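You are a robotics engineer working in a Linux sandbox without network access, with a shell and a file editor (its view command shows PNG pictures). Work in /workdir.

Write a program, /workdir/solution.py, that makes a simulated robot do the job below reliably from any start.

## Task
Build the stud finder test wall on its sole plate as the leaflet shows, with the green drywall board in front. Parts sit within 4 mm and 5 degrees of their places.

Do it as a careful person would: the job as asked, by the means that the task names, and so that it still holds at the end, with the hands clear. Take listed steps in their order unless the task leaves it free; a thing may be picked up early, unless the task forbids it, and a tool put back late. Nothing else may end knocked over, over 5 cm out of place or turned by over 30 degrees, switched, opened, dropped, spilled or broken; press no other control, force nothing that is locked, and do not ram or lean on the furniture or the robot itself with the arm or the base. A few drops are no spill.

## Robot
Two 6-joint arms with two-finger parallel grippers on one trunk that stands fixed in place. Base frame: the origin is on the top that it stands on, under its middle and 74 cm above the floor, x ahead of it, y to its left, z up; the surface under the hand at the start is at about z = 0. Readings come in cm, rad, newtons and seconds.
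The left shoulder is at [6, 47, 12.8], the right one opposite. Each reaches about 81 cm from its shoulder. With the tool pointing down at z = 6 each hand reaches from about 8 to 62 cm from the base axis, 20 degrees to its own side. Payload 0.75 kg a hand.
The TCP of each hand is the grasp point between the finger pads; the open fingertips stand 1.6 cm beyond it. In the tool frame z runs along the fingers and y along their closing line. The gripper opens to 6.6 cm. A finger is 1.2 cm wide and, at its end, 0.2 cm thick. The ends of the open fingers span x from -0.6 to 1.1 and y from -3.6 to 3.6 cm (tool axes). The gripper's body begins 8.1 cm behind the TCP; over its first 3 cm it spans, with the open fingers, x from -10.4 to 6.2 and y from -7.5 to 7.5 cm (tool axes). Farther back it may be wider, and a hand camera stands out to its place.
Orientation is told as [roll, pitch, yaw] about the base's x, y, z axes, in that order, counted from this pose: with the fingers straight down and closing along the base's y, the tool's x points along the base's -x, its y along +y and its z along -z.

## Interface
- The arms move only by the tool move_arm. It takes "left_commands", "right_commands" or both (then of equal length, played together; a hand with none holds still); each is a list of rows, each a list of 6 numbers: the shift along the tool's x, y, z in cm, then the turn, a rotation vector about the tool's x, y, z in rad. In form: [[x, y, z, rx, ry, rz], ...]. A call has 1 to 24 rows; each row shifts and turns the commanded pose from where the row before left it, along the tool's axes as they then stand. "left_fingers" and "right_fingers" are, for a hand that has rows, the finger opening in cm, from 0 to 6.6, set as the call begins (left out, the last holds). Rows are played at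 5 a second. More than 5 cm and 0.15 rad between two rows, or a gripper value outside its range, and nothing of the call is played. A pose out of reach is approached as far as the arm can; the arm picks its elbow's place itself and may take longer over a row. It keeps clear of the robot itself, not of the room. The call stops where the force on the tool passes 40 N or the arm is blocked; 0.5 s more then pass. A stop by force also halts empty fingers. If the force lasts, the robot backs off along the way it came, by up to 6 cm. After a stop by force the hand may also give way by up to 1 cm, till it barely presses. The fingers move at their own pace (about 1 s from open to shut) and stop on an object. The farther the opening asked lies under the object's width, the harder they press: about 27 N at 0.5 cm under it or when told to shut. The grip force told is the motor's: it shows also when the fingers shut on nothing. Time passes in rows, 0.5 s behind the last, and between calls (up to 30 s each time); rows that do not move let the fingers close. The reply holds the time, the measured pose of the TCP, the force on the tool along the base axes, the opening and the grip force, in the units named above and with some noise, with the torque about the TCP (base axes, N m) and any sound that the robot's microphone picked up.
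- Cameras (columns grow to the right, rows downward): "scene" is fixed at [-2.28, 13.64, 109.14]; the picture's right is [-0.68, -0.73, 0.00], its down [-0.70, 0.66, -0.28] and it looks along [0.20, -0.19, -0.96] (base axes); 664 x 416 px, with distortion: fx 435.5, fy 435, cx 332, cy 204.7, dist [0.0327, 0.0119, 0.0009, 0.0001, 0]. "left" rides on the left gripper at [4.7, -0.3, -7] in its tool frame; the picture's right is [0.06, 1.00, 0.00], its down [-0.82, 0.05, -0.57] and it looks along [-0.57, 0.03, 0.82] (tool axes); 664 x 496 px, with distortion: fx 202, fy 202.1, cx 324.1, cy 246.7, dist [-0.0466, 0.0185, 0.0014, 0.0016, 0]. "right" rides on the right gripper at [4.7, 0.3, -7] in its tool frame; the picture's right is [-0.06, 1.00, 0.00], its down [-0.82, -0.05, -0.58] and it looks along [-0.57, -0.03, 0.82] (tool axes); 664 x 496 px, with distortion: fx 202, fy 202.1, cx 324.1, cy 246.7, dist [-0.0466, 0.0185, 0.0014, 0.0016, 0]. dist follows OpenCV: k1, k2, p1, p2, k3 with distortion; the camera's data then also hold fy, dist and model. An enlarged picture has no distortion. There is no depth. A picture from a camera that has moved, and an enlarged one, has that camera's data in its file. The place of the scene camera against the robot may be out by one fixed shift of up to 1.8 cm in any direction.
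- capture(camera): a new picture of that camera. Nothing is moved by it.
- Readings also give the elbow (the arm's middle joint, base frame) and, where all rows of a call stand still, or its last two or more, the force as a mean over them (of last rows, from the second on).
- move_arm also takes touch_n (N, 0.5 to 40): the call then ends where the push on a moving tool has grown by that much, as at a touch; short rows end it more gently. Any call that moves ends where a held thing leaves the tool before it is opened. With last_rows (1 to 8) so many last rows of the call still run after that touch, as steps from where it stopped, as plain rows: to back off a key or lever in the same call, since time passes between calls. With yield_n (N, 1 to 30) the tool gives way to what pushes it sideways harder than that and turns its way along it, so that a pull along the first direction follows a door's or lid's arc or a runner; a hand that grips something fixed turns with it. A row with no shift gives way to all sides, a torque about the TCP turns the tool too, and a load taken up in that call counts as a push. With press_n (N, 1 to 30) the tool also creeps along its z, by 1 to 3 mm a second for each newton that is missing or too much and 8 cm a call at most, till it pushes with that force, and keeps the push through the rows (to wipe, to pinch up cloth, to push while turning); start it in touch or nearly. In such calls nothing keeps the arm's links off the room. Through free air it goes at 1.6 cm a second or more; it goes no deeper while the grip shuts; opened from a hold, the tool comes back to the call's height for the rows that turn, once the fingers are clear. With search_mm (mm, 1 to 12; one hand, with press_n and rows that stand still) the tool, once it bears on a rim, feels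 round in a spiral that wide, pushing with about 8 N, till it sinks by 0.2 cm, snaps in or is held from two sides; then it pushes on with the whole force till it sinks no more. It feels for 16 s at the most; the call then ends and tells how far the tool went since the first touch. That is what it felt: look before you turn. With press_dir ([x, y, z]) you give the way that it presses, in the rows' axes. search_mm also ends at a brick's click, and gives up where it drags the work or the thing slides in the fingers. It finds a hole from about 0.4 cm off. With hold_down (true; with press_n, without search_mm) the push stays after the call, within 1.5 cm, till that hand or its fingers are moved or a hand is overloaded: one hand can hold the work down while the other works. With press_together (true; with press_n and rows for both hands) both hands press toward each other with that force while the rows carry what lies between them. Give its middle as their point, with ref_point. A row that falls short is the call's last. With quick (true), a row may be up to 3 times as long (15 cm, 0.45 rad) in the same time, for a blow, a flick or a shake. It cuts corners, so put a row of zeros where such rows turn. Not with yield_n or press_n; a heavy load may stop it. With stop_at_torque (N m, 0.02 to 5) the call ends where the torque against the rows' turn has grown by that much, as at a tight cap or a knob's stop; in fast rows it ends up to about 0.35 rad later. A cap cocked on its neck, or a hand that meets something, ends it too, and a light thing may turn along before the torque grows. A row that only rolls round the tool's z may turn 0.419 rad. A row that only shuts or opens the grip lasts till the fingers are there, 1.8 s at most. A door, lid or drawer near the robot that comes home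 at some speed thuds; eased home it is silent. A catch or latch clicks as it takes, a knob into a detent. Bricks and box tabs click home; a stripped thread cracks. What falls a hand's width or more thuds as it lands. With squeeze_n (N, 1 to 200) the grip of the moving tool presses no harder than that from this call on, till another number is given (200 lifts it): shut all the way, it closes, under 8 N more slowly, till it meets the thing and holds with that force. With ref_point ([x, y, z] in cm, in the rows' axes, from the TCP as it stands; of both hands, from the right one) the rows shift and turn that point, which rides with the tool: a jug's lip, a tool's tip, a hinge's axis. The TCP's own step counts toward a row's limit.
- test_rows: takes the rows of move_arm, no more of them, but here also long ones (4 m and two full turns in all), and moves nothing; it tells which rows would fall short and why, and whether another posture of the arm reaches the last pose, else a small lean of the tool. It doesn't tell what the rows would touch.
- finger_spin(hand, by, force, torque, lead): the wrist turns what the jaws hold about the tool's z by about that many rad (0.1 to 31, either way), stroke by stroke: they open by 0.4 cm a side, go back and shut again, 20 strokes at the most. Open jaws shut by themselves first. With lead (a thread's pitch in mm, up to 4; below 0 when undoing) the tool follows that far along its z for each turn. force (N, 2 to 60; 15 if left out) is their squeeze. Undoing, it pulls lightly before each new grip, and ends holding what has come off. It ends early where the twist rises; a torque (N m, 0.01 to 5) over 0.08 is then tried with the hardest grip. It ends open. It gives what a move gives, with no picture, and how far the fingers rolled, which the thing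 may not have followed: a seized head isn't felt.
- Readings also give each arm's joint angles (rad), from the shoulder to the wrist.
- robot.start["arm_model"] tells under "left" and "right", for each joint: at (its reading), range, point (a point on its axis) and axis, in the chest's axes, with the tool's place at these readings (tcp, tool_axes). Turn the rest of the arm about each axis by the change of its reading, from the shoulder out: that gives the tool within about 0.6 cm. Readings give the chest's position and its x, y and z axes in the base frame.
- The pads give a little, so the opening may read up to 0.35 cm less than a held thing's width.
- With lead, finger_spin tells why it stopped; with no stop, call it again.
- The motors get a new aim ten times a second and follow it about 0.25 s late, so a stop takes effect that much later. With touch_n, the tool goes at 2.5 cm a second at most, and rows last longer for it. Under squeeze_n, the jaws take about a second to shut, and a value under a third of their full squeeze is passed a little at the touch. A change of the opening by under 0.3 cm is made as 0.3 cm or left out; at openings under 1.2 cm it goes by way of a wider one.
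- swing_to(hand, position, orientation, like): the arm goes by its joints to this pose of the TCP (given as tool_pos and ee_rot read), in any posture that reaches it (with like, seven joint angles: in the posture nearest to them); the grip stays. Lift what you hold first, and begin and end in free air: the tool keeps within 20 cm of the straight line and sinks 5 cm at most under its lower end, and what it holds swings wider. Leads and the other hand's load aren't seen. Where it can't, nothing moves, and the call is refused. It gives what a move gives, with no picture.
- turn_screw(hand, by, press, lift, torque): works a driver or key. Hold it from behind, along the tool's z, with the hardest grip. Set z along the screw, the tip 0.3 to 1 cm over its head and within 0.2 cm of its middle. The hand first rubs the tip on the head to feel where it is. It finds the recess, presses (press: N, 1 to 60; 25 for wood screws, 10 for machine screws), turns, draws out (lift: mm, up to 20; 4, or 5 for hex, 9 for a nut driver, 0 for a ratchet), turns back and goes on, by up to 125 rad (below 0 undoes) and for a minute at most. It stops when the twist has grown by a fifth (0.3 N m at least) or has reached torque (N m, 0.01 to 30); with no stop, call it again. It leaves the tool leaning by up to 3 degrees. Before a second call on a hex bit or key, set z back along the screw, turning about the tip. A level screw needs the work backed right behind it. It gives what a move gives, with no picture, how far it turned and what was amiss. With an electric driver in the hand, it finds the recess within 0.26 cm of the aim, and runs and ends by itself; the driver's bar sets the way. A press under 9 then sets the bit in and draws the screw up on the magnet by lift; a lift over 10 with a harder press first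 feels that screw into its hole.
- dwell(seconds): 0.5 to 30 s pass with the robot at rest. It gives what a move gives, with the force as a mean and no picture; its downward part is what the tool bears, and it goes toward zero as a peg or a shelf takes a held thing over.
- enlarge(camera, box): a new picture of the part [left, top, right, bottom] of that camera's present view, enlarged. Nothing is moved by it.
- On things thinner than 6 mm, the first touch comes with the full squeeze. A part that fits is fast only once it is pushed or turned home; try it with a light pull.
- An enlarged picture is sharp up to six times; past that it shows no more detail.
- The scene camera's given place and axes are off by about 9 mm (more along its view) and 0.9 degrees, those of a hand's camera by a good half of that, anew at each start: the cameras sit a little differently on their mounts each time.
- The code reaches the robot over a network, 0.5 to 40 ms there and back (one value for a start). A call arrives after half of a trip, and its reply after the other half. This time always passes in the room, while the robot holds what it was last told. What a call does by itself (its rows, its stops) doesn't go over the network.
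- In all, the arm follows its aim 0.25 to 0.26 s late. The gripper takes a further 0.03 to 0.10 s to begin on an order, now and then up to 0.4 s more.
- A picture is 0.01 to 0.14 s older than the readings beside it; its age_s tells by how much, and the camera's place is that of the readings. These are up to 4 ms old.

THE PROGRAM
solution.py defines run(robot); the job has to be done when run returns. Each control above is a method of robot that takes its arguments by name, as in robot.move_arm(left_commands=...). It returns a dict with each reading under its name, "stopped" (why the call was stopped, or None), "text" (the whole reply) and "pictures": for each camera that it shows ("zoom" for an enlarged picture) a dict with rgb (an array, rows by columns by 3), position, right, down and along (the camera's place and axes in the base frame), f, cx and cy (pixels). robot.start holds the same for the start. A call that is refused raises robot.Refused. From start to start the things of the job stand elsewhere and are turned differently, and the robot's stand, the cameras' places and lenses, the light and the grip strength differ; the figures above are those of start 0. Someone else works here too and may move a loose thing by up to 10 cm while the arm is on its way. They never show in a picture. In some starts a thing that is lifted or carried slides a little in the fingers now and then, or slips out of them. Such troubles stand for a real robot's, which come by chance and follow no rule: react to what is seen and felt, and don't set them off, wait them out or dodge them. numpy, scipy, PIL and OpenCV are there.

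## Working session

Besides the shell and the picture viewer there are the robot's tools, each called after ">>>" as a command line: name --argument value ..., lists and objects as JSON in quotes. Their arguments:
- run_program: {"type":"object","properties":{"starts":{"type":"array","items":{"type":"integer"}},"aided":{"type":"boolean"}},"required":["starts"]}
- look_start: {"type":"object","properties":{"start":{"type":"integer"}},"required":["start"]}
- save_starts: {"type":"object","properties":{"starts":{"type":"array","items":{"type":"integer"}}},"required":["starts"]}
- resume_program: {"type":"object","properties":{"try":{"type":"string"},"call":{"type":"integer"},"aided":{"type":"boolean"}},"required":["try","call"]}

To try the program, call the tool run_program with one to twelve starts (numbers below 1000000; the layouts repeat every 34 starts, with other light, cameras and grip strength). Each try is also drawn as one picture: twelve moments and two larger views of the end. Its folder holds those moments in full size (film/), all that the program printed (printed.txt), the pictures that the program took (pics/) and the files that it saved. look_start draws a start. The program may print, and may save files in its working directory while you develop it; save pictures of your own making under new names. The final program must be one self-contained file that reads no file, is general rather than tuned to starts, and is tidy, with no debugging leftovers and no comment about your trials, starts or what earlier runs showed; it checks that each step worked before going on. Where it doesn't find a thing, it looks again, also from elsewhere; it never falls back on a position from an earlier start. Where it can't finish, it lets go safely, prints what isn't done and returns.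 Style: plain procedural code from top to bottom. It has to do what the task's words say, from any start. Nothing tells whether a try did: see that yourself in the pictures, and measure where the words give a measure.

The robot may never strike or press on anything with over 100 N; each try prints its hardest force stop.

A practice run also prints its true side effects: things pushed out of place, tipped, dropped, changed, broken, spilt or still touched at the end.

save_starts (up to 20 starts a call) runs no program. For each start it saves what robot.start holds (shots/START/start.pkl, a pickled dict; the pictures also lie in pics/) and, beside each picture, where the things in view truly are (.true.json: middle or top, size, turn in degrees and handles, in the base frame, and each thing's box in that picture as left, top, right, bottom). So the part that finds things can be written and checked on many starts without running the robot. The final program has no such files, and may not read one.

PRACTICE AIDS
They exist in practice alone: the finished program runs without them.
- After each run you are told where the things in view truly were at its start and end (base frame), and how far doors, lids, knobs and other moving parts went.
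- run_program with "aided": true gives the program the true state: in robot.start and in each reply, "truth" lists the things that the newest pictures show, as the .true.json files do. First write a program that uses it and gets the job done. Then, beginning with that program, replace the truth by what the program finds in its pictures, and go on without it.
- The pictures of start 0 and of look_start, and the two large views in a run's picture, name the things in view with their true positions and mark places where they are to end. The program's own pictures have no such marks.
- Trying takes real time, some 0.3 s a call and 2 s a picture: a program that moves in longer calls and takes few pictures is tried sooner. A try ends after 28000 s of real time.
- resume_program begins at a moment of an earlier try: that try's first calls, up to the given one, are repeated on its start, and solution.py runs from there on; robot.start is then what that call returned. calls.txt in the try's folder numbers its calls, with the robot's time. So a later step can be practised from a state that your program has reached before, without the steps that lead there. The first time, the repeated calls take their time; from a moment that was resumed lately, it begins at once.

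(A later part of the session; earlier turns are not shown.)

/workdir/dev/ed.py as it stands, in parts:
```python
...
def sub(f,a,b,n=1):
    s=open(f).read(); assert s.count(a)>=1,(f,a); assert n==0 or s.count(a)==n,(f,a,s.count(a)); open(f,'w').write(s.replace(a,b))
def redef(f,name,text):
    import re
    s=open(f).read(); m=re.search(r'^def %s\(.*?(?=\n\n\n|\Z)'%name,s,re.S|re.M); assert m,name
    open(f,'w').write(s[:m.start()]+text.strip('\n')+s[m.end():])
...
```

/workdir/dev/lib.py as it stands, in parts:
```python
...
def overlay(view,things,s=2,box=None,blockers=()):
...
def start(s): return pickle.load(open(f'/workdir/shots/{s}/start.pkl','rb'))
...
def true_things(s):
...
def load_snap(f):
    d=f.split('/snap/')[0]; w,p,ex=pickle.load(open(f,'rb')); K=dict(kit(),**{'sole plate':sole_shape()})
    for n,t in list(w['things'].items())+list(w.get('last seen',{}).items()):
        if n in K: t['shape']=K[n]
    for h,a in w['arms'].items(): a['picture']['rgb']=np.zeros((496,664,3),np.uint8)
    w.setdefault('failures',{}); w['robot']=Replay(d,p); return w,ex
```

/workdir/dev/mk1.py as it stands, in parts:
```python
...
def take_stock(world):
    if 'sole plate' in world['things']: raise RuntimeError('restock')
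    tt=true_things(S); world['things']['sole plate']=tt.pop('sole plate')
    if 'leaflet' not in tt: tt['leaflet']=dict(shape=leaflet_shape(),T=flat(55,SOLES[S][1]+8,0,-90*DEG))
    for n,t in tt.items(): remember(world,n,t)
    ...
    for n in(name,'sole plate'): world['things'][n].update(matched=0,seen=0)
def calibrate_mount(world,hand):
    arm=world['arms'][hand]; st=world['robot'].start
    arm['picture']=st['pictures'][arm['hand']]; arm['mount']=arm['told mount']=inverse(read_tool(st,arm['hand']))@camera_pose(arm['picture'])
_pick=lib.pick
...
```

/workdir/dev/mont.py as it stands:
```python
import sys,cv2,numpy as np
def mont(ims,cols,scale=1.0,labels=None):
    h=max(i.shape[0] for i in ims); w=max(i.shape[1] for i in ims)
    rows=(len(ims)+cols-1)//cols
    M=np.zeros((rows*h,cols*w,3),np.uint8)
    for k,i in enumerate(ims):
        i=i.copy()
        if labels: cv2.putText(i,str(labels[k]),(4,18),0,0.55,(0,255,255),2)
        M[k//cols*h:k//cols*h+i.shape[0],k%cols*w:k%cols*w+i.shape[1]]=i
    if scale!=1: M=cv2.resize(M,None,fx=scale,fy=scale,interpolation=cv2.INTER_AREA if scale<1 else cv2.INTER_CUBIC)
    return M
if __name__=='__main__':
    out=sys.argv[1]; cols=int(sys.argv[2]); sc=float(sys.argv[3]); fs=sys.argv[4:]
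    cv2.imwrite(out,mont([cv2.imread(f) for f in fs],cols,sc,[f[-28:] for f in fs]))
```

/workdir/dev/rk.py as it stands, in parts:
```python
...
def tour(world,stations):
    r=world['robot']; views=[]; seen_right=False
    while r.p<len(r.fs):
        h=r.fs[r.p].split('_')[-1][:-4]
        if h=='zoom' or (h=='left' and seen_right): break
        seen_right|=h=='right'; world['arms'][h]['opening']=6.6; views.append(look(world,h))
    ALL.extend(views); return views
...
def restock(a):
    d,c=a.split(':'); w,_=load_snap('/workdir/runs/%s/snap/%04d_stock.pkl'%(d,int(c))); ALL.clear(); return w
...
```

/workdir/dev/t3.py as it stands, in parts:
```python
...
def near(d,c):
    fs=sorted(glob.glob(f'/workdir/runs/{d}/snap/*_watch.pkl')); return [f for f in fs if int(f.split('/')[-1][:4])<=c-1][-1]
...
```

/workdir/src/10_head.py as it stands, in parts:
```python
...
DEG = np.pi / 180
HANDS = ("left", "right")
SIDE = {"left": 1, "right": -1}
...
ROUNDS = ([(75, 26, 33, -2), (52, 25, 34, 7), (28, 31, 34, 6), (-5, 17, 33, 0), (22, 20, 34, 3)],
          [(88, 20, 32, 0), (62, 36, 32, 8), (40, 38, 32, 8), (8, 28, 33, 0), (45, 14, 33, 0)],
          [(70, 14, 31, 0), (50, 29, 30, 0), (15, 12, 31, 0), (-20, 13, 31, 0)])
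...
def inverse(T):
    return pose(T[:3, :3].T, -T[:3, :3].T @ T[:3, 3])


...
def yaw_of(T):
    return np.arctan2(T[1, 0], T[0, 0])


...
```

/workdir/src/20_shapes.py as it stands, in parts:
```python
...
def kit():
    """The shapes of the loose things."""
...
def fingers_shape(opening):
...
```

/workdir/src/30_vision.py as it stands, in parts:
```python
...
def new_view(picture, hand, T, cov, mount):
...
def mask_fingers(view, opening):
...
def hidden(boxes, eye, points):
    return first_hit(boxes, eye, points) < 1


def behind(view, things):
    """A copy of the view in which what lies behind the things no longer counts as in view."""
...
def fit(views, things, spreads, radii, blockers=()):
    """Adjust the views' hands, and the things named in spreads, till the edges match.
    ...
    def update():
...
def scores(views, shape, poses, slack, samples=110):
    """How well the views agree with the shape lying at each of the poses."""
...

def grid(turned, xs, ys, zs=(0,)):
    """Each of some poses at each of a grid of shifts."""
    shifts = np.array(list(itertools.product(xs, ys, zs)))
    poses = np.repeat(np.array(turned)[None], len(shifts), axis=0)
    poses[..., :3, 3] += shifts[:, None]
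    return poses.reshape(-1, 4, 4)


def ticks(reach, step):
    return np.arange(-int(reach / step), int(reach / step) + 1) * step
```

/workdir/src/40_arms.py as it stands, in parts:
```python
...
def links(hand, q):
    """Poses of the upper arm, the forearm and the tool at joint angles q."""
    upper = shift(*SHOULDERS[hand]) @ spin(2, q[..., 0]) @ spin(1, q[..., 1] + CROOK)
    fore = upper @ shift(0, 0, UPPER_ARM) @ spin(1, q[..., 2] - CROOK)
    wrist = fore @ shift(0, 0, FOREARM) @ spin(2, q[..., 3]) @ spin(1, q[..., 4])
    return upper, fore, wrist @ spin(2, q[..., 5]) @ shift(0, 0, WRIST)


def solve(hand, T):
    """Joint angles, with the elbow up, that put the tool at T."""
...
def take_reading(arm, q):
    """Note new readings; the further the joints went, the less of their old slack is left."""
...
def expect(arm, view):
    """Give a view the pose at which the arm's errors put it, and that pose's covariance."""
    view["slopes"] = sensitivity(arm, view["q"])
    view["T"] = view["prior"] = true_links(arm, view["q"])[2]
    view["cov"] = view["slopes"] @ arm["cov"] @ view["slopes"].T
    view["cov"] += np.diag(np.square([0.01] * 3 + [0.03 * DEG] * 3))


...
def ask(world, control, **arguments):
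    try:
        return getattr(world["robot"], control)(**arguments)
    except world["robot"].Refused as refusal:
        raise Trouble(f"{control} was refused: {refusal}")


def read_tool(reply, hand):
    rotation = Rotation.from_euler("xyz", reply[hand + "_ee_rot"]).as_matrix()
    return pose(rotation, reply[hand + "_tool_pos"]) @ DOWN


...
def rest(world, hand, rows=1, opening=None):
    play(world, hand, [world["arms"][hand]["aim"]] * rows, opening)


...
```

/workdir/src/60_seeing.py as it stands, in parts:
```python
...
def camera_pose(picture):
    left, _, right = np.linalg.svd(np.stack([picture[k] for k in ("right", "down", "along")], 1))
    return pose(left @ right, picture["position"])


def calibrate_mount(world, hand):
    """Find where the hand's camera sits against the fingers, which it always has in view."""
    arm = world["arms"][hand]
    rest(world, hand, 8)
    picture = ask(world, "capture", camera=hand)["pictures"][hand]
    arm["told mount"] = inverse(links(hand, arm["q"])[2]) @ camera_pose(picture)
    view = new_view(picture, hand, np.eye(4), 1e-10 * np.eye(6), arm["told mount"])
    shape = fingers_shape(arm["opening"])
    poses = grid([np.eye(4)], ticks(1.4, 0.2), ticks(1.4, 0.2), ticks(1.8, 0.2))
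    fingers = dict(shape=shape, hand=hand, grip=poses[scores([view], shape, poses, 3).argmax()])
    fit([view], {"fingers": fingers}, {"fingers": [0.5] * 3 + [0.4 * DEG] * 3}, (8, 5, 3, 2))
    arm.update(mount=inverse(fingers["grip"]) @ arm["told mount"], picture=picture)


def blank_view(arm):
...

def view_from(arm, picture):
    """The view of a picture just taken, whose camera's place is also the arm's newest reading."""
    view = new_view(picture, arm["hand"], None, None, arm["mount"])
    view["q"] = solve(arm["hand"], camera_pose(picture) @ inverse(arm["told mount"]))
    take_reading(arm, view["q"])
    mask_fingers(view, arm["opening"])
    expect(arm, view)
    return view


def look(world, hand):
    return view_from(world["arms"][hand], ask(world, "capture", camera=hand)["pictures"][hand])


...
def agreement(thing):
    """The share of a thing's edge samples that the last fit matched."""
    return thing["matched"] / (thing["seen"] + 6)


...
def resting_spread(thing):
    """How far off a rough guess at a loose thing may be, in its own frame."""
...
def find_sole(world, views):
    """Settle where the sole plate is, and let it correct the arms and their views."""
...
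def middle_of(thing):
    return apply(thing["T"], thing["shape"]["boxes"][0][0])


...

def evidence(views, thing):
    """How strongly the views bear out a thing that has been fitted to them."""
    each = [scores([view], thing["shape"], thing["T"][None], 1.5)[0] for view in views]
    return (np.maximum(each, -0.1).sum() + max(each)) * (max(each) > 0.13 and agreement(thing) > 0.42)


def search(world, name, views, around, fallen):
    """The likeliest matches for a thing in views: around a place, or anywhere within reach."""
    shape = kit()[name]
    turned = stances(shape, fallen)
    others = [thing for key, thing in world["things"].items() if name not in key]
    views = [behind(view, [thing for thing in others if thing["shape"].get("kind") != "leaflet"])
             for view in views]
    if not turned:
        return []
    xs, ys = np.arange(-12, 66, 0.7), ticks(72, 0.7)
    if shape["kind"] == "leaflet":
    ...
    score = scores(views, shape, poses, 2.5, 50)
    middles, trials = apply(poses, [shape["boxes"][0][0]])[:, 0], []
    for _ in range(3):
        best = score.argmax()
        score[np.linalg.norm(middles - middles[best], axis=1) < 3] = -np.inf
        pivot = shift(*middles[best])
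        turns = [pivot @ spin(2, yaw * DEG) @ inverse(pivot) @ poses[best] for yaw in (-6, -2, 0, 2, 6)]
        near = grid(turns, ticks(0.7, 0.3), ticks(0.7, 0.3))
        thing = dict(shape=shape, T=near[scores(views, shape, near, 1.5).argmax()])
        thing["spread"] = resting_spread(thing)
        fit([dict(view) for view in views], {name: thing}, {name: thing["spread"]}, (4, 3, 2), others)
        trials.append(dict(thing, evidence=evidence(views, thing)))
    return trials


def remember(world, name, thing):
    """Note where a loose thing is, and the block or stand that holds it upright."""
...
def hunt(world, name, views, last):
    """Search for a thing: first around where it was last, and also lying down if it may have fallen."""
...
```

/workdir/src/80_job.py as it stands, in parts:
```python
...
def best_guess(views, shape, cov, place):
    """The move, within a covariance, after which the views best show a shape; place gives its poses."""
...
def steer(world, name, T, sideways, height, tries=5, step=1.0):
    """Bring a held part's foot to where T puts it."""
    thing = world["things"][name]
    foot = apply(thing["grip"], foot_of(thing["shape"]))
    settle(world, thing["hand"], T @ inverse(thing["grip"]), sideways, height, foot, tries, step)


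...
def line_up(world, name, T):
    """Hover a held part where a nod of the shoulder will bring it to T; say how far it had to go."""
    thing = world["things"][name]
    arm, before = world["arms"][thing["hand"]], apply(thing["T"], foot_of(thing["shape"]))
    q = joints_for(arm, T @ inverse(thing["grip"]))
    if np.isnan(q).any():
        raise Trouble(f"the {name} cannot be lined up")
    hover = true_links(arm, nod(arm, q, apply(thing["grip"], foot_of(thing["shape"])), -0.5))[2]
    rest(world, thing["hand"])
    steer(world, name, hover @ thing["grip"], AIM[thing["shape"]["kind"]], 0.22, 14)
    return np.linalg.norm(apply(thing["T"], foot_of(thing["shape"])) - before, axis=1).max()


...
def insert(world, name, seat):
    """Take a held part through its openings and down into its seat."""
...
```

```bash
cd /workdir/dev && cat ed.py rk.py rs.py; ls ../runs/019_start6/snap | grep stock; ls ../runs/019_start6/pics | head -70 | tr '\n' ' '
```

```text
import os
os.chdir('/workdir')
def sub(f,a,b,n=1):
    s=open(f).read(); assert s.count(a)>=1,(f,a); assert n==0 or s.count(a)==n,(f,a,s.count(a)); open(f,'w').write(s.replace(a,b))
def redef(f,name,text):
    import re
    s=open(f).read(); m=re.search(r'^def %s\(.*?(?=\n\n\n|\Z)'%name,s,re.S|re.M); assert m,name
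    open(f,'w').write(s[:m.start()]+text.strip('\n')+s[m.end():])
H,S,V,A,P,E,L,J=['src/%s.py'%x for x in('10_head','20_shapes','30_vision','40_arms','50_paths','60_seeing','70_planning','80_job')]
# replay a stock-taking from a snapshot: rk.py run:call
import lib
from lib import *
def tour(world,stations):
    r=world['robot']; views=[]; seen_right=False
    while r.p<len(r.fs):
        h=r.fs[r.p].split('_')[-1][:-4]
        if h=='zoom' or (h=='left' and seen_right): break
        seen_right|=h=='right'; world['arms'][h]['opening']=6.6; views.append(look(world,h))
    ALL.extend(views); return views
lib.tour=tour; ALL=[]
def restock(a):
    d,c=a.split(':'); w,_=load_snap('/workdir/runs/%s/snap/%04d_stock.pkl'%(d,int(c))); ALL.clear(); return w
if __name__=='__main__':
  for a in sys.argv[1:]:
    w=restock(a); views=tour(w,None)
    for name in ('plywood board','drywall board'):
        others=[t for k,t in w['things'].items() if name not in k]; seat=seats(w,name)[0]
        t=dict(shape=kit()[name],T=seat); fit([dict(v) for v in views],{name:t},{name:SNUG_SPREAD},(4,3,2),others)
        B=[behind(v,others) for v in views]
        print(a,name,t['matched'],t['seen'],'plain %.2f behind %.2f'%(evidence(views,t),evidence(B,t)),np.array([scores([v],t['shape'],t['T'][None],1.5)[0] for v in B]))
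import lib
from lib import *
def resight(f):
    w,ex=load_snap(f); hand,name,reach=ex; V=[]; f0=lib.fit; T0=w['things'][name]['T']
    def fit(views,things,*a): f0(views,things,*a); V.append((views[0],things[name]))
    lib.fit=fit
    try: lib.sight(w,*ex)
    except Trouble as e: print(e)
    lib.fit=f0; v,t=V[-1]; print(name,t['matched'],t['seen'],'view moved',untwist(inverse(v['prior'])@v['T'])*[1,1,1,57,57,57],'thing',untwist(inverse(T0)@t['T'])*[1,1,1,57,57,57],'sd',np.sqrt(np.diag(v['cov']))*[1,1,1,57,57,57])
    return w,v,t,name
if __name__=='__main__':
    ims=[]
    for a in sys.argv[1:]:
        d,c=a.split(':'); w,v,t,n=resight(glob.glob('/workdir/runs/%s/snap/%04d_sight.pkl'%(d,int(c)))[0])
        ims.append(overlay(v,[t],1.5,blockers=[o for k,o in w['things'].items() if k!=n]))
    cv2.imwrite('/tmp/m1.png',mont(ims,2,.8))
0009_stock.pkl
0072_stock.pkl
0419_stock.pkl
000_left.json 000_left.png 000_right.json 000_right.png 000_scene.json 000_scene.png 006_left.json 006_left.png 011_right.json 011_right.png 015_left.json 015_left.png 018_left.json 018_left.png 021_left.json 021_left.png 023_left.json 023_left.png 026_left.json 026_left.png 028_right.json 028_right.png 032_right.json 032_right.png 034_right.json 034_right.png 037_right.json 037_right.png 039_right.json 039_right.png 042_left.json 042_left.png 044_left.json 044_left.png 047_left.json 047_left.png 049_left.json 049_left.png 052_left.json 052_left.png 056_right.json 056_right.png 058_right.json 058_right.png 061_right.json 061_right.png 063_right.json 063_right.png 066_right.json 066_right.png 070_left.json 070_left.png 072_left.json 072_left.png 074_left.json 074_left.png 077_left.json 077_left.png 080_right.json 080_right.png 083_right.json 083_right.png 085_right.json 085_right.png 087_right.json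 087_right.png 092_left.json 092_left.png 094_left.json 094_left.png 
```

```bash
cd /workdir/dev && cat > b1.py <<'X'
from rk import *
w=restock('019_start6:9'); w['robot'].p=2
views=tour(w,None); print(len(views), find_sole(w,views))
tt=true_things(6); off=w['things']['sole plate']['T']@inverse(tt['sole plate']['T'])
ims=[]
for name in ('drywall board','plywood board'):
    t=dict(tt[name],T=off@tt[name]['T'])
    print(name,'score at truth',np.array([scores([v],t['shape'],t['T'][None],1.5)[0] for v in views]))
    for tr in search(w,name,views,None,False): print('  trial',middle_of(tr),yaw_of(tr['T'])/DEG,tr['matched'],tr['seen'],tr['evidence'])
    fit([dict(v) for v in views],{name:t},{name:resting_spread(t)},(4,3,2),[]); print(' fit from truth',middle_of(t),t['matched'],t['seen'],evidence(views,t),np.array([scores([v],t['shape'],t['T'][None],1.5)[0] for v in views]))
    tt[name]=t
cv2.imwrite('/tmp/m1.png',mont([overlay(v,[tt['drywall board']],1) for v in views[4:]],3,.9))
X
python b1.py
```

```text
10 True
drywall board score at truth [-0.12 -0.17  0.    0.    0.    0.04  0.03  0.05  0.05  0.07]
  trial [ 41.5  -34.47   7.28] -54.118102494973805 910 1407 0.511662509618327
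  trial [ -0.84 -57.83   7.3 ] -96.84448949231401 42 58 0.0
  trial [ -0.27 -53.12   7.28] -96.35866411718462 45 60 0.0
 fit from truth [ 42.03 -34.13   7.31] 1243 1403 1.3776979856193066 [-0.04 -0.06  0.02  0.    0.    0.18  0.28  0.27  0.21  0.22]
plywood board score at truth [ 0.03  0.06  0.    0.    0.   -0.11 -0.11  0.   -0.06 -0.12]
  trial [ 46.99 -30.59   7.31] -53.94629776108603 903 1262 0.49991706013679504
  trial [ -9.31 -60.28   7.3 ] -47.39123193265832 25 39 0.0
  trial [-10.22 -66.57   7.3 ] -46.10408780752511 18 28 0.0
 fit from truth [ 47.09 -30.65   7.3 ] 753 1254 0.39609596505761147 [ 0.13  0.17  0.    0.    0.    0.01 -0.03  0.06 -0.06 -0.05]
```

View /tmp/m1.png

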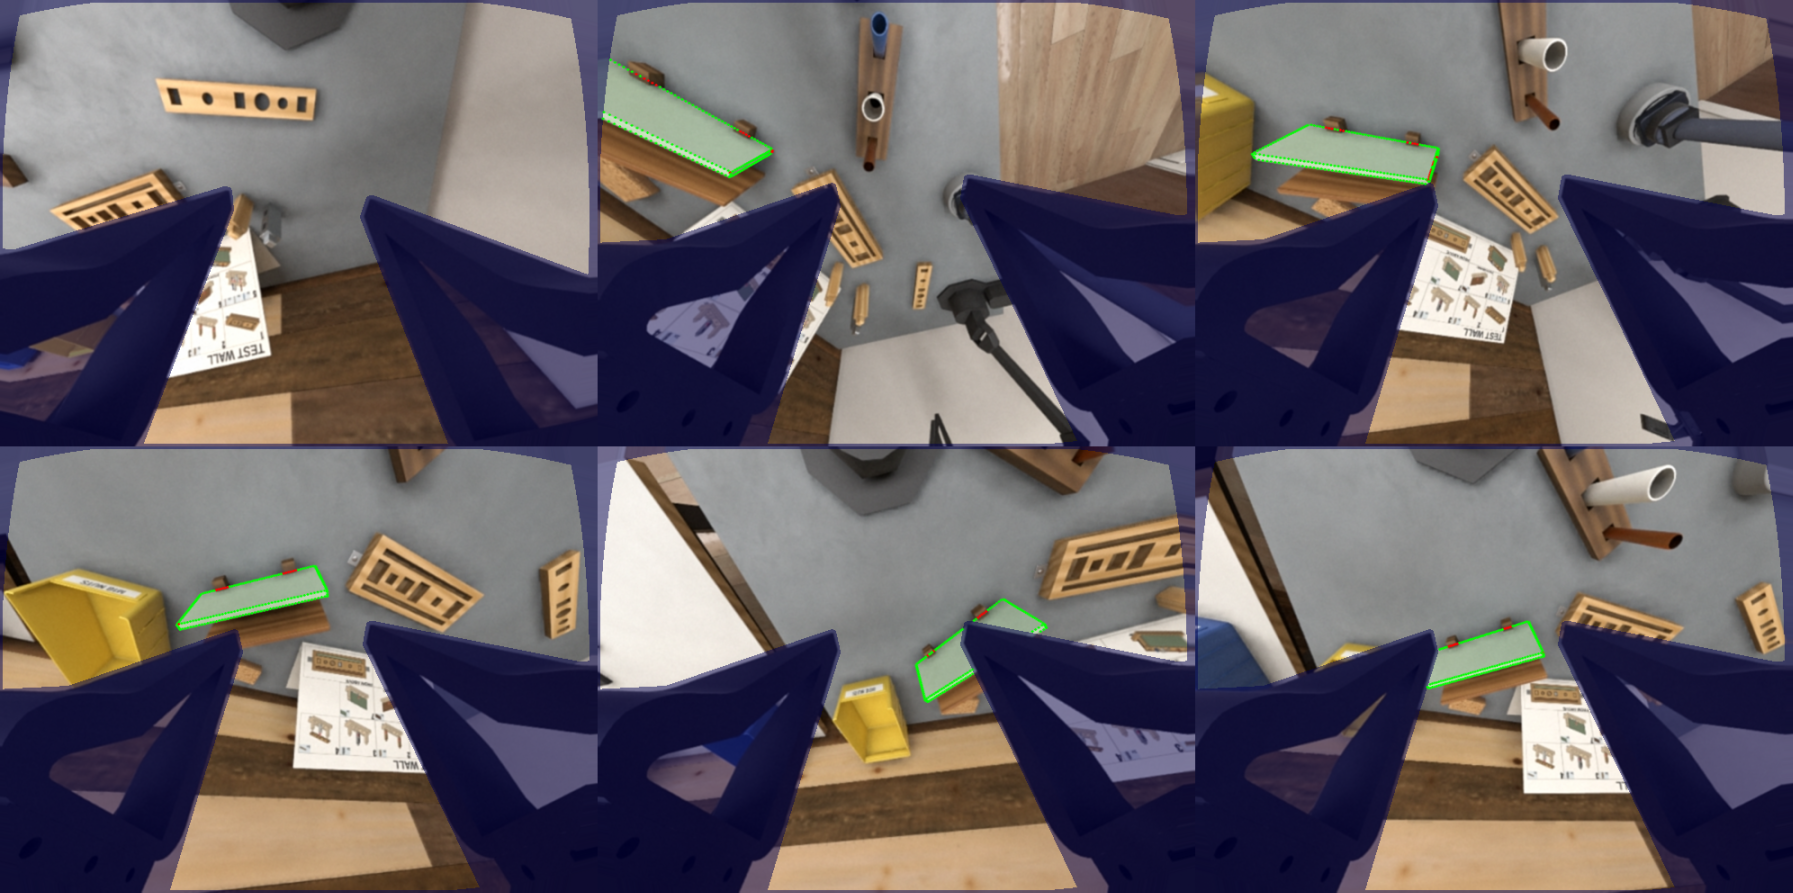

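```bash
cd /workdir/dev && cat > o1.py <<'X'
from lib import *
import collections
D=collections.defaultdict(list)
for s in range(34):
    seen={}
    for f in glob.glob(f'/workdir/shots/{s}/pics/*.true.json'):
        for t in json.load(open(f))['things']: seen[t['name']]=t
    for n,t in seen.items(): D[n].append((s,*t['centre'],*t['size']) if 'size' in t else (s,*t['centre']))
for n,v in D.items():
    v=np.array(v); print(n,len(v),'min',v[:,1:].min(0),'max',v[:,1:].max(0))
for n in D:
    if not any(k in n for k in('stud','plate','pipe','conduit','board','leaflet')): print(n,[tuple(np.round(x[:4]).astype(int).tolist()) for x in D[n]])
X
python o1.py
```

```text
pine stud 34 min [17.9  3.4  6.7  2.6  3.8 13.3] max [42.8 43.   6.7  2.6  3.8 13.3]
steel stud 34 min [15.4 13.4  6.7  2.6  3.8 13.3] max [46.4 56.8  6.7  2.6  3.8 13.3]
top plate 34 min [-2.6 18.3  0.9 26.   4.6  1.8] max [28.  52.2  0.9 26.   4.6  1.8]
copper pipe 34 min [  2.4 -41.    8.5   1.6   1.6  15.8] max [29.4  0.7  8.5  1.6  1.6 15.8]
white pipe 34 min [  4.3 -46.8   8.5   2.5   2.4  15.8] max [27.8 -5.6  8.5  2.5  2.4 15.8]
blue conduit 34 min [  5.3 -53.3   8.5   1.6   1.6  15.8] max [ 29.7 -11.8   8.5   1.6   1.6  15.8]
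drywall board 34 min [ 26.4 -47.1   7.3  24.    0.9  13. ] max [46.1 -8.8  7.3 24.   0.9 13. ]
plywood board 34 min [ 31.7 -46.4   7.3  24.    0.9  13. ] max [ 51.3 -12.    7.3  24.    0.9  13. ]
board stand 34 min [ 28.7 -46.8   1.3  16.4  11.    2.6] max [ 48.7 -10.4   1.3  16.4  11.    2.6]
pipe block 34 min [  4.3 -46.8   1.5  19.    6.    3. ] max [27.8 -5.6  1.5 19.   6.   3. ]
test wall leaflet 31 min [43.8 -8.8 13.3 42.  19.3 26.5] max [61.3 31.8 13.3 42.  19.3 26.5]
sanding block 28 min [ 57.  -43.    1.5  11.    6.2   3. ] max [ 67.  -13.    1.5  11.    6.2   3. ]
parts bin 12 min [ 53.  -64.    6.3  15.   23.5  12.5] max [ 63.  -54.    6.3  15.   23.5  12.5]
sanding block [(0, 67, -33, 2), (1, 67, -33, 2), (2, 67, -33, 2), (3, 67, -33, 2), (4, 67, -38, 2), (5, 62, -28, 2), (6, 67, -33, 2), (7, 67, -13, 2), (9, 67, -33, 2), (11, 67, -43, 2), (12, 67, -13, 2), (14, 57, -28, 2), (15, 62, -38, 2), (16, 62, -28, 2), (17, 67, -28, 2), (19, 67, -33, 2), (21, 67, -33, 2), (22, 67, -33, 2), (23, 57, -28, 2), (24, 62, -38, 2), (25, 67, -23, 2), (26, 57, -33, 2), (28, 62, -28, 2), (29, 67, -33, 2), (30, 67, -33, 2), (31, 67, -33, 2), (32, 67, -33, 2), (33, 67, -43, 2)]
parts bin [(0, 63, -59, 6), (4, 63, -64, 6), (6, 63, -59, 6), (9, 63, -59, 6), (14, 53, -54, 6), (15, 58, -64, 6), (17, 63, -54, 6), (19, 63, -59, 6), (26, 53, -59, 6), (28, 58, -54, 6), (29, 63, -59, 6), (30, 63, -59, 6)]
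```

```bash
cd /workdir && python - <<'X'
import sys; sys.path.insert(0,'dev')
from ed import *
redef(E,'calibrate_mount','''
def calibrate_mount(world, hand):
    """Find where the hand's camera sits against the fingers, which it always has in view."""
    arm = world["arms"][hand]
    rest(world, hand, 8)
    picture = ask(world, "capture", camera=hand)["pictures"][hand]
    told = inverse(links(hand, arm["q"])[2]) @ camera_pose(picture)
    view = new_view(picture, hand, np.eye(4), 1e-10 * np.eye(6), told)
    shape = fingers_shape(arm["opening"])
    poses = grid([np.eye(4)], ticks(1.4, 0.2), ticks(1.4, 0.2), ticks(1.8, 0.2))
    fingers = dict(shape=shape, hand=hand, grip=poses[scores([view], shape, poses, 3).argmax()])
    fit([view], {"fingers": fingers}, {"fingers": [0.5] * 3 + [0.4 * DEG] * 3}, (8, 5, 3, 2))
    arm.update(mount=inverse(fingers["grip"]) @ told, picture=picture)
''')
redef(E,'view_from','''
def view_from(arm, picture):
    """The view of a picture just taken."""
    view = dict(new_view(picture, arm["hand"], None, None, arm["mount"]), q=arm["q"])
    mask_fingers(view, arm["opening"])
    expect(arm, view)
    return view
''')
sub(J,'''    rest(world, thing["hand"])
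    steer(''','''    steer(''')
sub('dev/rk.py',"world['arms'][h]['opening']=6.6; views.append(look(world,h))","a=world['arms'][h]; a['opening']=6.6; take_reading(a,solve(h,camera_pose(json.load(open(r.fs[r.p][:-4]+'.json')))@inverse(TOLD[h]))); views.append(look(world,h))")
sub('dev/rk.py',"def tour(","TOLD={h:inverse(read_tool(start(0),h))@camera_pose(start(0)['pictures'][h]) for h in HANDS}\nfor h in HANDS: TOLD[h][:3,3]=(4.725,-.285*SIDE[h],-7.005)\ndef tour(")
sub('dev/mk1.py',"arm['mount']=arm['told mount']=","arm['mount']=")
X
cd dev && cat > e1.py <<'X'
# first-round stock-taking on all runs: evidence of true and false trials
from rk import *
import rk,re
rk.lib.ROUNDS=ROUNDS[:1]; lib.park=lambda *a:None
s0=lib.search; LOG=[]
def search(world,name,*a):
    r=s0(world,name,*a); LOG.append((name,r)); return r
lib.search=search
for d in [x for p in sys.argv[1:] for x in sorted(glob.glob('/workdir/runs/'+p))]:
    S=int(re.search(r'start(\d+)',d)[1]); fs=sorted(glob.glob(d+'/snap/*stock.pkl'))
    if not fs: continue
    w,_=load_snap(fs[0]); w['robot'].p=2; w.setdefault('last seen',{}); LOG.clear(); t0=time.time()
    if 'sole plate' in w['things']: continue
    lib.take_stock(w); tt=true_things(S); off=w['things']['sole plate']['T']@inverse(tt['sole plate']['T']); out=[]
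    for name,trials in LOG:
        cands=[middle_of(dict(t,T=off@t['T'])) for n,t in tt.items() if n.rstrip(' 12')==name.rstrip(' 12')]
        if not cands: out.append('%s ?'%name[:3]); continue
        dist=[min(np.linalg.norm(middle_of(t)-c) for c in cands) for t in trials]
        good=max([(t['evidence'],x,agreement(t)) for t,x in zip(trials,dist) if x<3.5],default=(0,9,0)); bad=max([t['evidence'] for t,x in zip(trials,dist) if x>=3.5],default=0)
        out.append('%s %.1f%s%s'%(name[:3],good[0],'!' if good[0]<.9 else '','(F%.1f)'%bad if bad>.3 and name!='pine stud 1' else ''))
    print(d.split('/')[-1],' '.join(out),'%.0fs'%(time.time()-t0),flush=True)
X
(python e1.py '018*' '016*' > /tmp/e1a.txt 2>&1 &  python e1.py '019*' '017*' > /tmp/e1b.txt 2>&1; wait); cat /tmp/e1a.txt /tmp/e1b.txt
```

```text
018_start0 lea 1.4 top 2.1(F0.4) dry 1.8 ply 1.1 pin 2.1 pin 2.1 cop 2.1 blu 3.0 whi 2.3 ste 2.9 69s
018_start11 lea ? top 4.7(F1.4) dry 1.8(F0.7) ply 1.2 pin 2.7 pin 2.0 cop 2.3 blu 1.3 whi 1.6 ste 1.8 67s
018_start14 lea 1.9(F0.5) top 1.6(F0.6) dry 1.8(F0.8) ply 1.4(F0.4) pin 2.1 pin 2.1 cop 1.4 blu 0.6! whi 1.6 ste 1.8 52s
018_start16 lea 1.9 top 2.5(F0.8) dry 1.9 ply 1.2 pin 2.0 pin 1.7 cop 0.9 blu 2.1 whi 1.9 ste 2.2 50s
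018_start7 lea 2.1(F0.6) top 2.2(F0.7) dry 1.9(F0.7) ply 0.8! pin 2.3 pin 1.8 cop 1.2 blu 2.3 whi 1.8 ste 1.4 53s
018_start9 lea 1.8 top 2.3(F0.4) dry 1.8 ply 1.4 pin 1.6 pin 1.6 cop 2.8 blu 1.9 whi 2.5 ste 1.6 49s
019_start1 lea 1.6(F0.4) top 3.3(F0.8) dry 1.8 ply 0.0! pin 2.4 pin 1.4 cop 2.4 blu 1.3(F0.3) whi 1.9 ste 2.0 54s
019_start10 lea 2.3 top 2.8 dry 1.8 ply 1.1 pin 3.1 pin 3.0 cop 1.7 blu 2.8 whi 2.0 ste 2.0 68s
019_start13 lea 1.4 top 3.0(F1.1) dry 1.8 ply 1.1 pin 2.4 pin 2.3 cop 2.2 blu 2.7 whi 2.4 ste 2.1 51s
019_start5 lea 1.4 top 2.1 dry 1.8 ply 1.5 pin 2.1 pin 1.8 cop 1.9 blu 1.4 whi 1.7 ste 1.6 51s
019_start6 lea 1.4 top 4.0(F0.6) dry 0.5! ply 0.5! pin 2.2 pin 1.5 cop 2.0 blu 1.1(F0.3) whi 1.6 ste 1.5 50sbash: 28477 Killed                     python e1.py '019*' '017*' > /tmp/e1b.txt 2>&1
```

```bash
cd /workdir/dev && sed -i 's/LOG.clear(); t0/LOG.clear(); ALL.clear(); t0/' e1.py && cat > b2.py <<'X'
from rk import *
import re
d,name=sys.argv[1],sys.argv[2]; S=int(re.search(r'start(\d+)',d)[1])
w,_=load_snap(sorted(glob.glob('/workdir/runs/'+d+'/snap/*stock.pkl'))[0]); w['robot'].p=2
views=tour(w,None); find_sole(w,views); n1=len(views)
if len(sys.argv)>3: views+=tour(w,None)
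tt=true_things(S); off=w['things']['sole plate']['T']@inverse(tt['sole plate']['T'])
for n in kit():
    if n==name: break
    t=hunt(w,n,views,None)
    if t and n!='leaflet':
        fit(views,{n:t},{n:t['spread']},(4,3,2),w['things'].values())
        for v in views: v['prior'],v['cov']=v['T'],v['fitted']
    if t: remember(w,n,t)
for tr in search(w,name,views,None,False): print('  trial',middle_of(tr),yaw_of(tr['T'])/DEG,tr['matched'],tr['seen'],tr['evidence'])
others=list(w['things'].values()); B=[behind(v,[o for o in others if o['shape'].get('kind')!='leaflet']) for v in views]
t=dict(tt[name],T=off@tt[name]['T']); print('truth',middle_of(t))
for k in range(2):
    V=[dict(v) for v in B]; fit(V,{name:t},{name:resting_spread(t)},(6,4,3,2),others); print(' fit from truth',middle_of(t),t['matched'],t['seen'],evidence(B,t),evidence(V,t),np.array([scores([v],t['shape'],t['T'][None],1.5)[0] for v in B]),np.array([scores([v],t['shape'],t['T'][None],1.5)[0] for v in V]))
cv2.imwrite('/tmp/m1.png',mont([overlay(v,[t],1,blockers=others) for v in V if v['hand']=='right'][-6:],3,.9))
X
python b2.py 019_start1 'plywood board'
```

```text
  trial [ 53.14 -31.77   7.19] -86.16163742555909 760 852 0.0
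  trial [ 55.69 -31.33   7.3 ] -73.47686158127996 366 915 0.0
  trial [ 51.61 -28.57   7.29] -84.13671304876918 327 859 0.0
truth [ 53.46 -30.83   7.3 ]
 fit from truth [ 53.15 -31.75   7.3 ] 776 861 0.0 0.0 [0.12 0.11 0.   0.02 0.   0.08 0.06 0.11 0.03 0.09] [0.12 0.11 0.   0.02 0.   0.08 0.06 0.11 0.04 0.09]
 fit from truth [ 53.1  -31.76   7.3 ] 772 857 0.0 0.0 [0.11 0.11 0.   0.03 0.   0.08 0.06 0.11 0.04 0.09] [0.11 0.11 0.   0.03 0.   0.08 0.06 0.11 0.04 0.09]
```

View /tmp/m1.png

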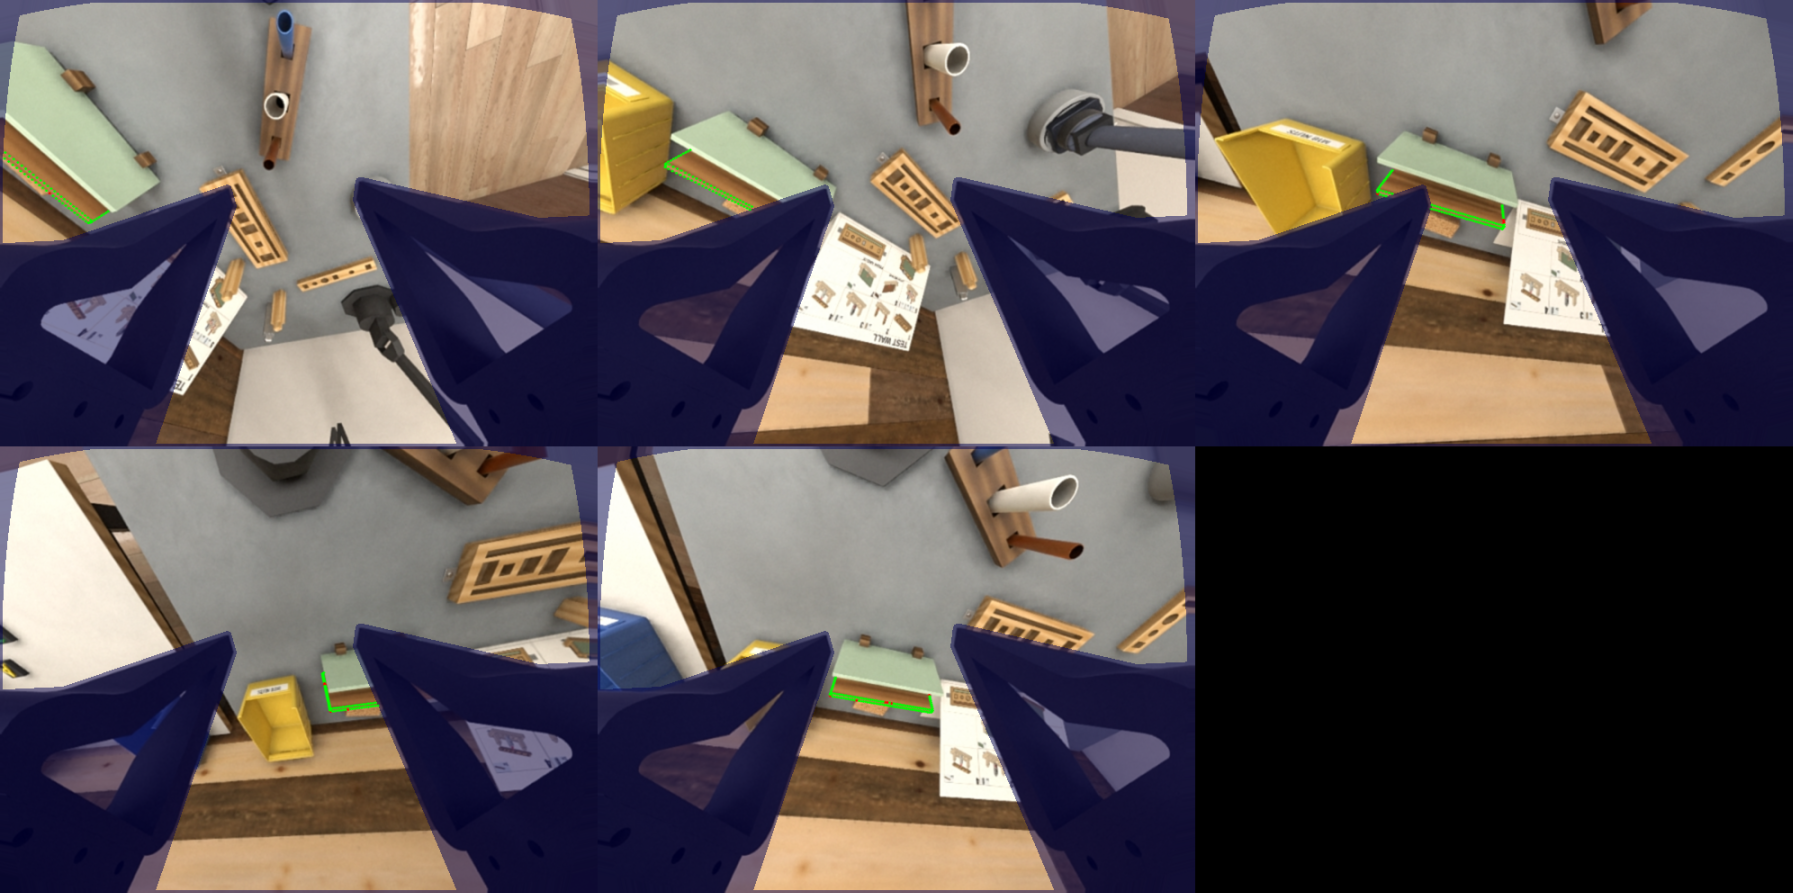

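```bash
cd /workdir && python - <<'X'
import sys; sys.path.insert(0,'dev')
from ed import *
redef(E,'evidence','''
def evidence(views, thing):
    """How strongly the views bear out a thing that has been fitted to them, even if half hidden."""
    each = [scores([view], thing["shape"], thing["T"][None], 1.5)[0] for view in views]
    bonus = 3 * max(0, thing["matched"] / (thing["seen"] + 60) - 0.7)
    plain = max(each) + bonus / 4 > 0.13 and agreement(thing) > 0.42
    return (np.maximum(each, -0.1).sum() + max(each) + bonus) * plain


def trial_at(views, shape, T, others):
    """A loose thing fitted to the views, starting out at T."""
    thing = dict(shape=shape, T=T)
    thing["spread"] = resting_spread(thing)
    fit([dict(view) for view in views], {"it": thing}, {"it": thing["spread"]}, (4, 3, 2), others)
    return dict(thing, evidence=evidence(views, thing))
''')
sub(E,'''        thing = dict(shape=shape, T=near[scores(views, shape, near, 1.5).argmax()])
        thing["spread"] = resting_spread(thing)
        fit([dict(view) for view in views], {name: thing}, {name: thing["spread"]}, (4, 3, 2), others)
        trials.append(dict(thing, evidence=evidence(views, thing)))
    return trials
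''','''        trials.append(trial_at(views, shape, near[scores(views, shape, near, 1.5).argmax()], others))
    best = max(trials, key=lambda trial: trial["evidence"] + agreement(trial))
    if agreement(best) < 0.8:
        trials += [trial_at(views, shape, T, others) for T in grid([best["T"]], (-0.5, 0.5), (-0.5, 0.5))]
    return trials
''')
X
cd dev; (python e1.py '018*' '016*' > /tmp/e1a.txt 2>&1 &  python e1.py '019*' '017*' > /tmp/e1b.txt 2>&1; wait); cat /tmp/e1a.txt /tmp/e1b.txt
```

```text
Still running in the background as job /tmp/bash_jobs.1000/e19015e781ed (pid 28525).
```

```bash
cat /tmp/bash_jobs.1000/e19015e781ed/stdout; cat /workdir/dev/mock.py
```

```text
018_start0 lea 1.5 top 2.4(F0.4) dry 2.3 ply 1.6 pin 2.2 pin 2.2 cop 2.1 blu 3.1 whi 2.4 ste 3.0 64s
018_start11 lea ? top 5.3(F1.4) dry 2.3(F0.7) ply 1.6 pin 3.0 pin 2.3 cop 2.3 blu 1.4 whi 1.7 ste 1.8 63s
018_start14 lea 2.0(F0.5) top 2.0(F0.6) dry 2.4(F0.8) ply 1.8(F0.4) pin 2.1 pin 2.1 cop 1.5 blu 0.6! whi 1.5 ste 1.8 49s
018_start16 lea 1.9 top 3.0(F0.8) dry 2.4 ply 1.7 pin 2.3 pin 1.7 cop 0.9 blu 2.1 whi 1.9 ste 2.4 46s
018_start7 lea 2.1(F0.6) top 2.4(F0.7) dry 2.3(F0.7) ply 1.3 pin 2.4 pin 1.9 cop 1.2 blu 2.3 whi 1.8 ste 1.4 47s
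018_start9 lea 1.8 top 2.9(F0.4) dry 2.3 ply 1.7 pin 1.7 pin 1.6 cop 2.8 blu 2.0 whi 2.5 ste 1.6 46s
019_start1 lea 1.6(F0.4) top 4.0(F0.8) dry 2.3 ply 1.1 pin 2.7 pin 1.6 cop 2.5 blu 1.0(F0.3) whi 1.9 ste 2.2 52s
019_start10 lea 2.5 top 3.3 dry 2.3 ply 1.5 pin 3.5 pin 3.2 cop 1.7 blu 2.9 whi 2.0 ste 2.0 63s
019_start13 lea 1.8 top 3.7(F1.1) dry 2.2 ply 1.4 pin 2.8 pin 2.6 cop 2.2 blu 2.7 whi 2.6 ste 2.2 49s
019_start5 lea 1.6 top 2.6 dry 2.3 ply 1.7 pin 2.1 pin 1.8 cop 2.0 blu 1.4 whi 1.7 ste 1.6 47s
019_start6 lea 1.4 top 4.6(F0.6) dry 0.6! ply 1.6 pin 2.4 pin 1.5 cop 2.1 blu 1.1 whi 1.9 ste 1.5 46s
019_start8 lea 1.2(F0.4) top 3.8(F0.8) dry 2.2 ply 1.6 pin 2.6 pin 2.1 cop 1.7 blu 2.6 whi 2.0 ste 2.3 52s
017_start0 lea 1.6 top 3.0(F0.4) dry 2.2 ply 1.6 pin 2.8 pin 2.6 cop 2.0 blu 3.0 whi 2.4 ste 3.2 55s
017_start11 lea ? top 5.3(F1.4) dry 2.3 ply 1.6 pin 3.0 pin 2.3 cop 2.3 blu 1.4 whi 1.8 ste 1.9 55s
017_start12 lea 2.1 top 2.0(F0.6) dry 1.8 ply 1.7(F0.5) pin 2.6 pin 2.1 cop 2.9 blu 2.8 whi 3.5 ste 1.5 45s
017_start16 lea 2.0 top 3.0(F0.6) dry 2.4 ply 1.7 pin 2.2 pin 1.6 cop 1.0 blu 1.9 whi 2.0 ste 2.4 50s
017_start3 lea 1.6 top 4.6(F1.3) dry 2.5 ply 1.6 pin 2.6 pin 2.5 cop 2.0 blu 2.6 whi 2.2 ste 2.2 48s
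017_start7 lea 2.1 top 2.3(F0.6) dry 2.4(F0.6) ply 1.4 pin 2.4 pin 1.8 cop 1.2 blu 2.3 whi 1.8 ste 1.4 50s
# kinematic stand-in for the robot, for checking plans offline
from lib import *
class Mock:
    class Refused(Exception): pass
    def __init__(s,n):
        s.start=start(n%34); s.T={h:read_tool(s.start,h) for h in HANDS}; s.o={h:6.6 for h in HANDS}; s.q={h:solve(h,s.T[h]) for h in HANDS}; s.calls=0; s.rows=0; s.width={}
    def follow(s,h):
        q=solve(h,s.T[h]); q=q+droop(q); s.q[h]=np.clip(s.q[h],q-friction(q)*1.1,q+friction(q)*1.1)
    def reply(s):
        s.calls+=1; r=dict(stopped=None,text='')
        for h in HANDS:
            s.follow(h); T=links(h,s.q[h])[2]
            r[h+'_tool_pos']=T[:3,3]; r[h+'_ee_rot']=Rotation.from_matrix((T@DOWN)[:3,:3]).as_euler('xyz'); r[h+'_opening']=max(s.o[h],s.width.get(h,0)); r[h+'_wrist_force']=[0,0,0]
        return r
    def swing_to(s,hand,position,orientation,like=None):
        s.T[hand]=pose(Rotation.from_euler('xyz',orientation).as_matrix(),position)@DOWN; return s.reply()
    def move_arm(s,**k):
        for h in HANDS:
            rows=k.get(h+'_commands',[]); assert len(rows)<=24; s.rows+=len(rows)
            for r in rows:
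                assert np.linalg.norm(r[:3])<=5 and np.linalg.norm(r[3:])<=.15,r
                s.T[h]=s.T[h]@twist(np.array(r)); s.follow(h)
            if h+'_fingers' in k: s.o[h]=k[h+'_fingers']
        return s.reply()
    def test_rows(s,**k): return dict(text='every row is in reach')
    def capture(s,camera): return dict(pictures=s.start['pictures'])
```

```bash
cd /workdir/dev && sed -i "s/yaw_of(tr\['T'\])\/DEG,/yaw_of(tr['T'])\/DEG,tr['T'][2,:2]\/DEG,/" b2.py && python b2.py 019_start6 'drywall board'
```

```text
  trial [ 41.49 -34.51   7.29] -54.16156476491679 [-0.08 -6.01] 914 1407 0.5046664777677506
  trial [ -1.63 -64.81   7.32] -96.6759797770794 [ 0.08 -6.61] 36 46 0.0
  trial [  0.02 -50.47   7.28] -96.89984785532313 [ 0.11 -6.88] 38 61 0.0
  trial [ 40.7  -34.94   7.28] -54.24092823299039 [ 0.04 -6.27] 623 1405 -0.0
  trial [ 41.52 -34.4    7.29] -54.11172339799469 [-0.16 -5.16] 934 1412 0.5836668595205993
  trial [ 41.66 -34.44   7.31] -54.09690992444268 [-0.14 -4.21] 944 1405 0.6395400190725923
  trial [ 42.37 -33.89   7.29] -54.09055664902725 [-0.16 -4.44] 883 1400 0.0
truth [ 42.85 -34.77   7.3 ]
 fit from truth [ 42.01 -34.15   7.32] 1265 1403 1.864466598781204 1.8898127736173627 [-0.03 -0.05  0.02  0.    0.    0.18  0.27  0.27  0.21  0.23] [-0.02 -0.05  0.02  0.    0.    0.19  0.28  0.27  0.21  0.22]
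 fit from truth [ 42.01 -34.15   7.33] 1261 1402 1.8525810034153158 1.8952405394193823 [-0.03 -0.06  0.02  0.    0.    0.18  0.27  0.27  0.21  0.23] [-0.02 -0.05  0.02  0.    0.    0.19  0.28  0.27  0.21  0.23]
```

```bash
cd /workdir && python - <<'X'
import sys,re; sys.path.insert(0,'dev')
from ed import *
s=open(J).read(); m=re.search(r'^def best_guess\(.*?(?=\n\n\n)',s,re.S|re.M); body=m[0]
open(J,'w').write(s.replace(body+'\n\n\n',''))
sub(V,'def grid(',body+'\n\n\ndef grid(')
sub(E,'''        trials += [trial_at(views, shape, T, others) for T in grid([best["T"]], (-0.5, 0.5), (-0.5, 0.5))]
''','''        cov = np.diag(np.minimum(best["spread"], np.repeat((0.5, 4 * DEG), 3)) ** 2)
        move = best_guess(views, shape, cov, lambda moves: best["T"] @ moves)
        trials.append(trial_at(views, shape, best["T"] @ move, others))
''')
X
cd dev; time python b2.py 019_start6 'drywall board' | head -4; python b2.py 018_start14 'blue conduit'
```

```text
  trial [ 41.49 -34.51   7.29] -54.16156476491679 [-0.08 -6.01] 914 1407 0.5046664777677506
  trial [ -0.93 -58.75   7.31] -96.73242480491851 [ 0.08 -6.67] 43 54 0.0
  trial [  0.02 -50.47   7.28] -96.89984785532313 [ 0.11 -6.88] 38 61 0.0
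  trial [ 42.03 -34.12   7.21] -54.22328869826678 [-0.03 -0.04] 1263 1404 1.8217553052929096
  trial [  4.15 -26.25   8.5 ] -160.1809373639824 [-3.22  1.03] 109 236 0.5746525777503848
  trial [  2.76 -35.94   8.49] -27.947553300748197 [ 1.65 -0.12] 43 102 0.0
  trial [ -2.98 -45.29   8.52] -23.97477055571659 [-8.56 -0.25] 23 37 0.0
  trial [  4.1  -26.25   8.5 ] -160.30884433313497 [-2.86  1.11] 113 234 0.6473298203200102
truth [  3.98 -27.56   8.5 ]
 fit from truth [  4.09 -27.79   8.5 ] 75 203 0.0 0.0 [ 0.08  0.    0.    0.    0.   -0.47  0.    0.    0.    0.  ] [ 0.08  0.    0.    0.    0.   -0.48  0.    0.    0.    0.  ]
 fit from truth [  4.08 -27.79   8.5 ] 79 203 0.0 0.0 [ 0.08  0.    0.    0.    0.   -0.47  0.    0.    0.    0.  ] [ 0.08  0.    0.    0.    0.   -0.47  0.    0.    0.    0.  ]
real	0m22.482s
user	0m22.945s
sys	0m0.457s
```

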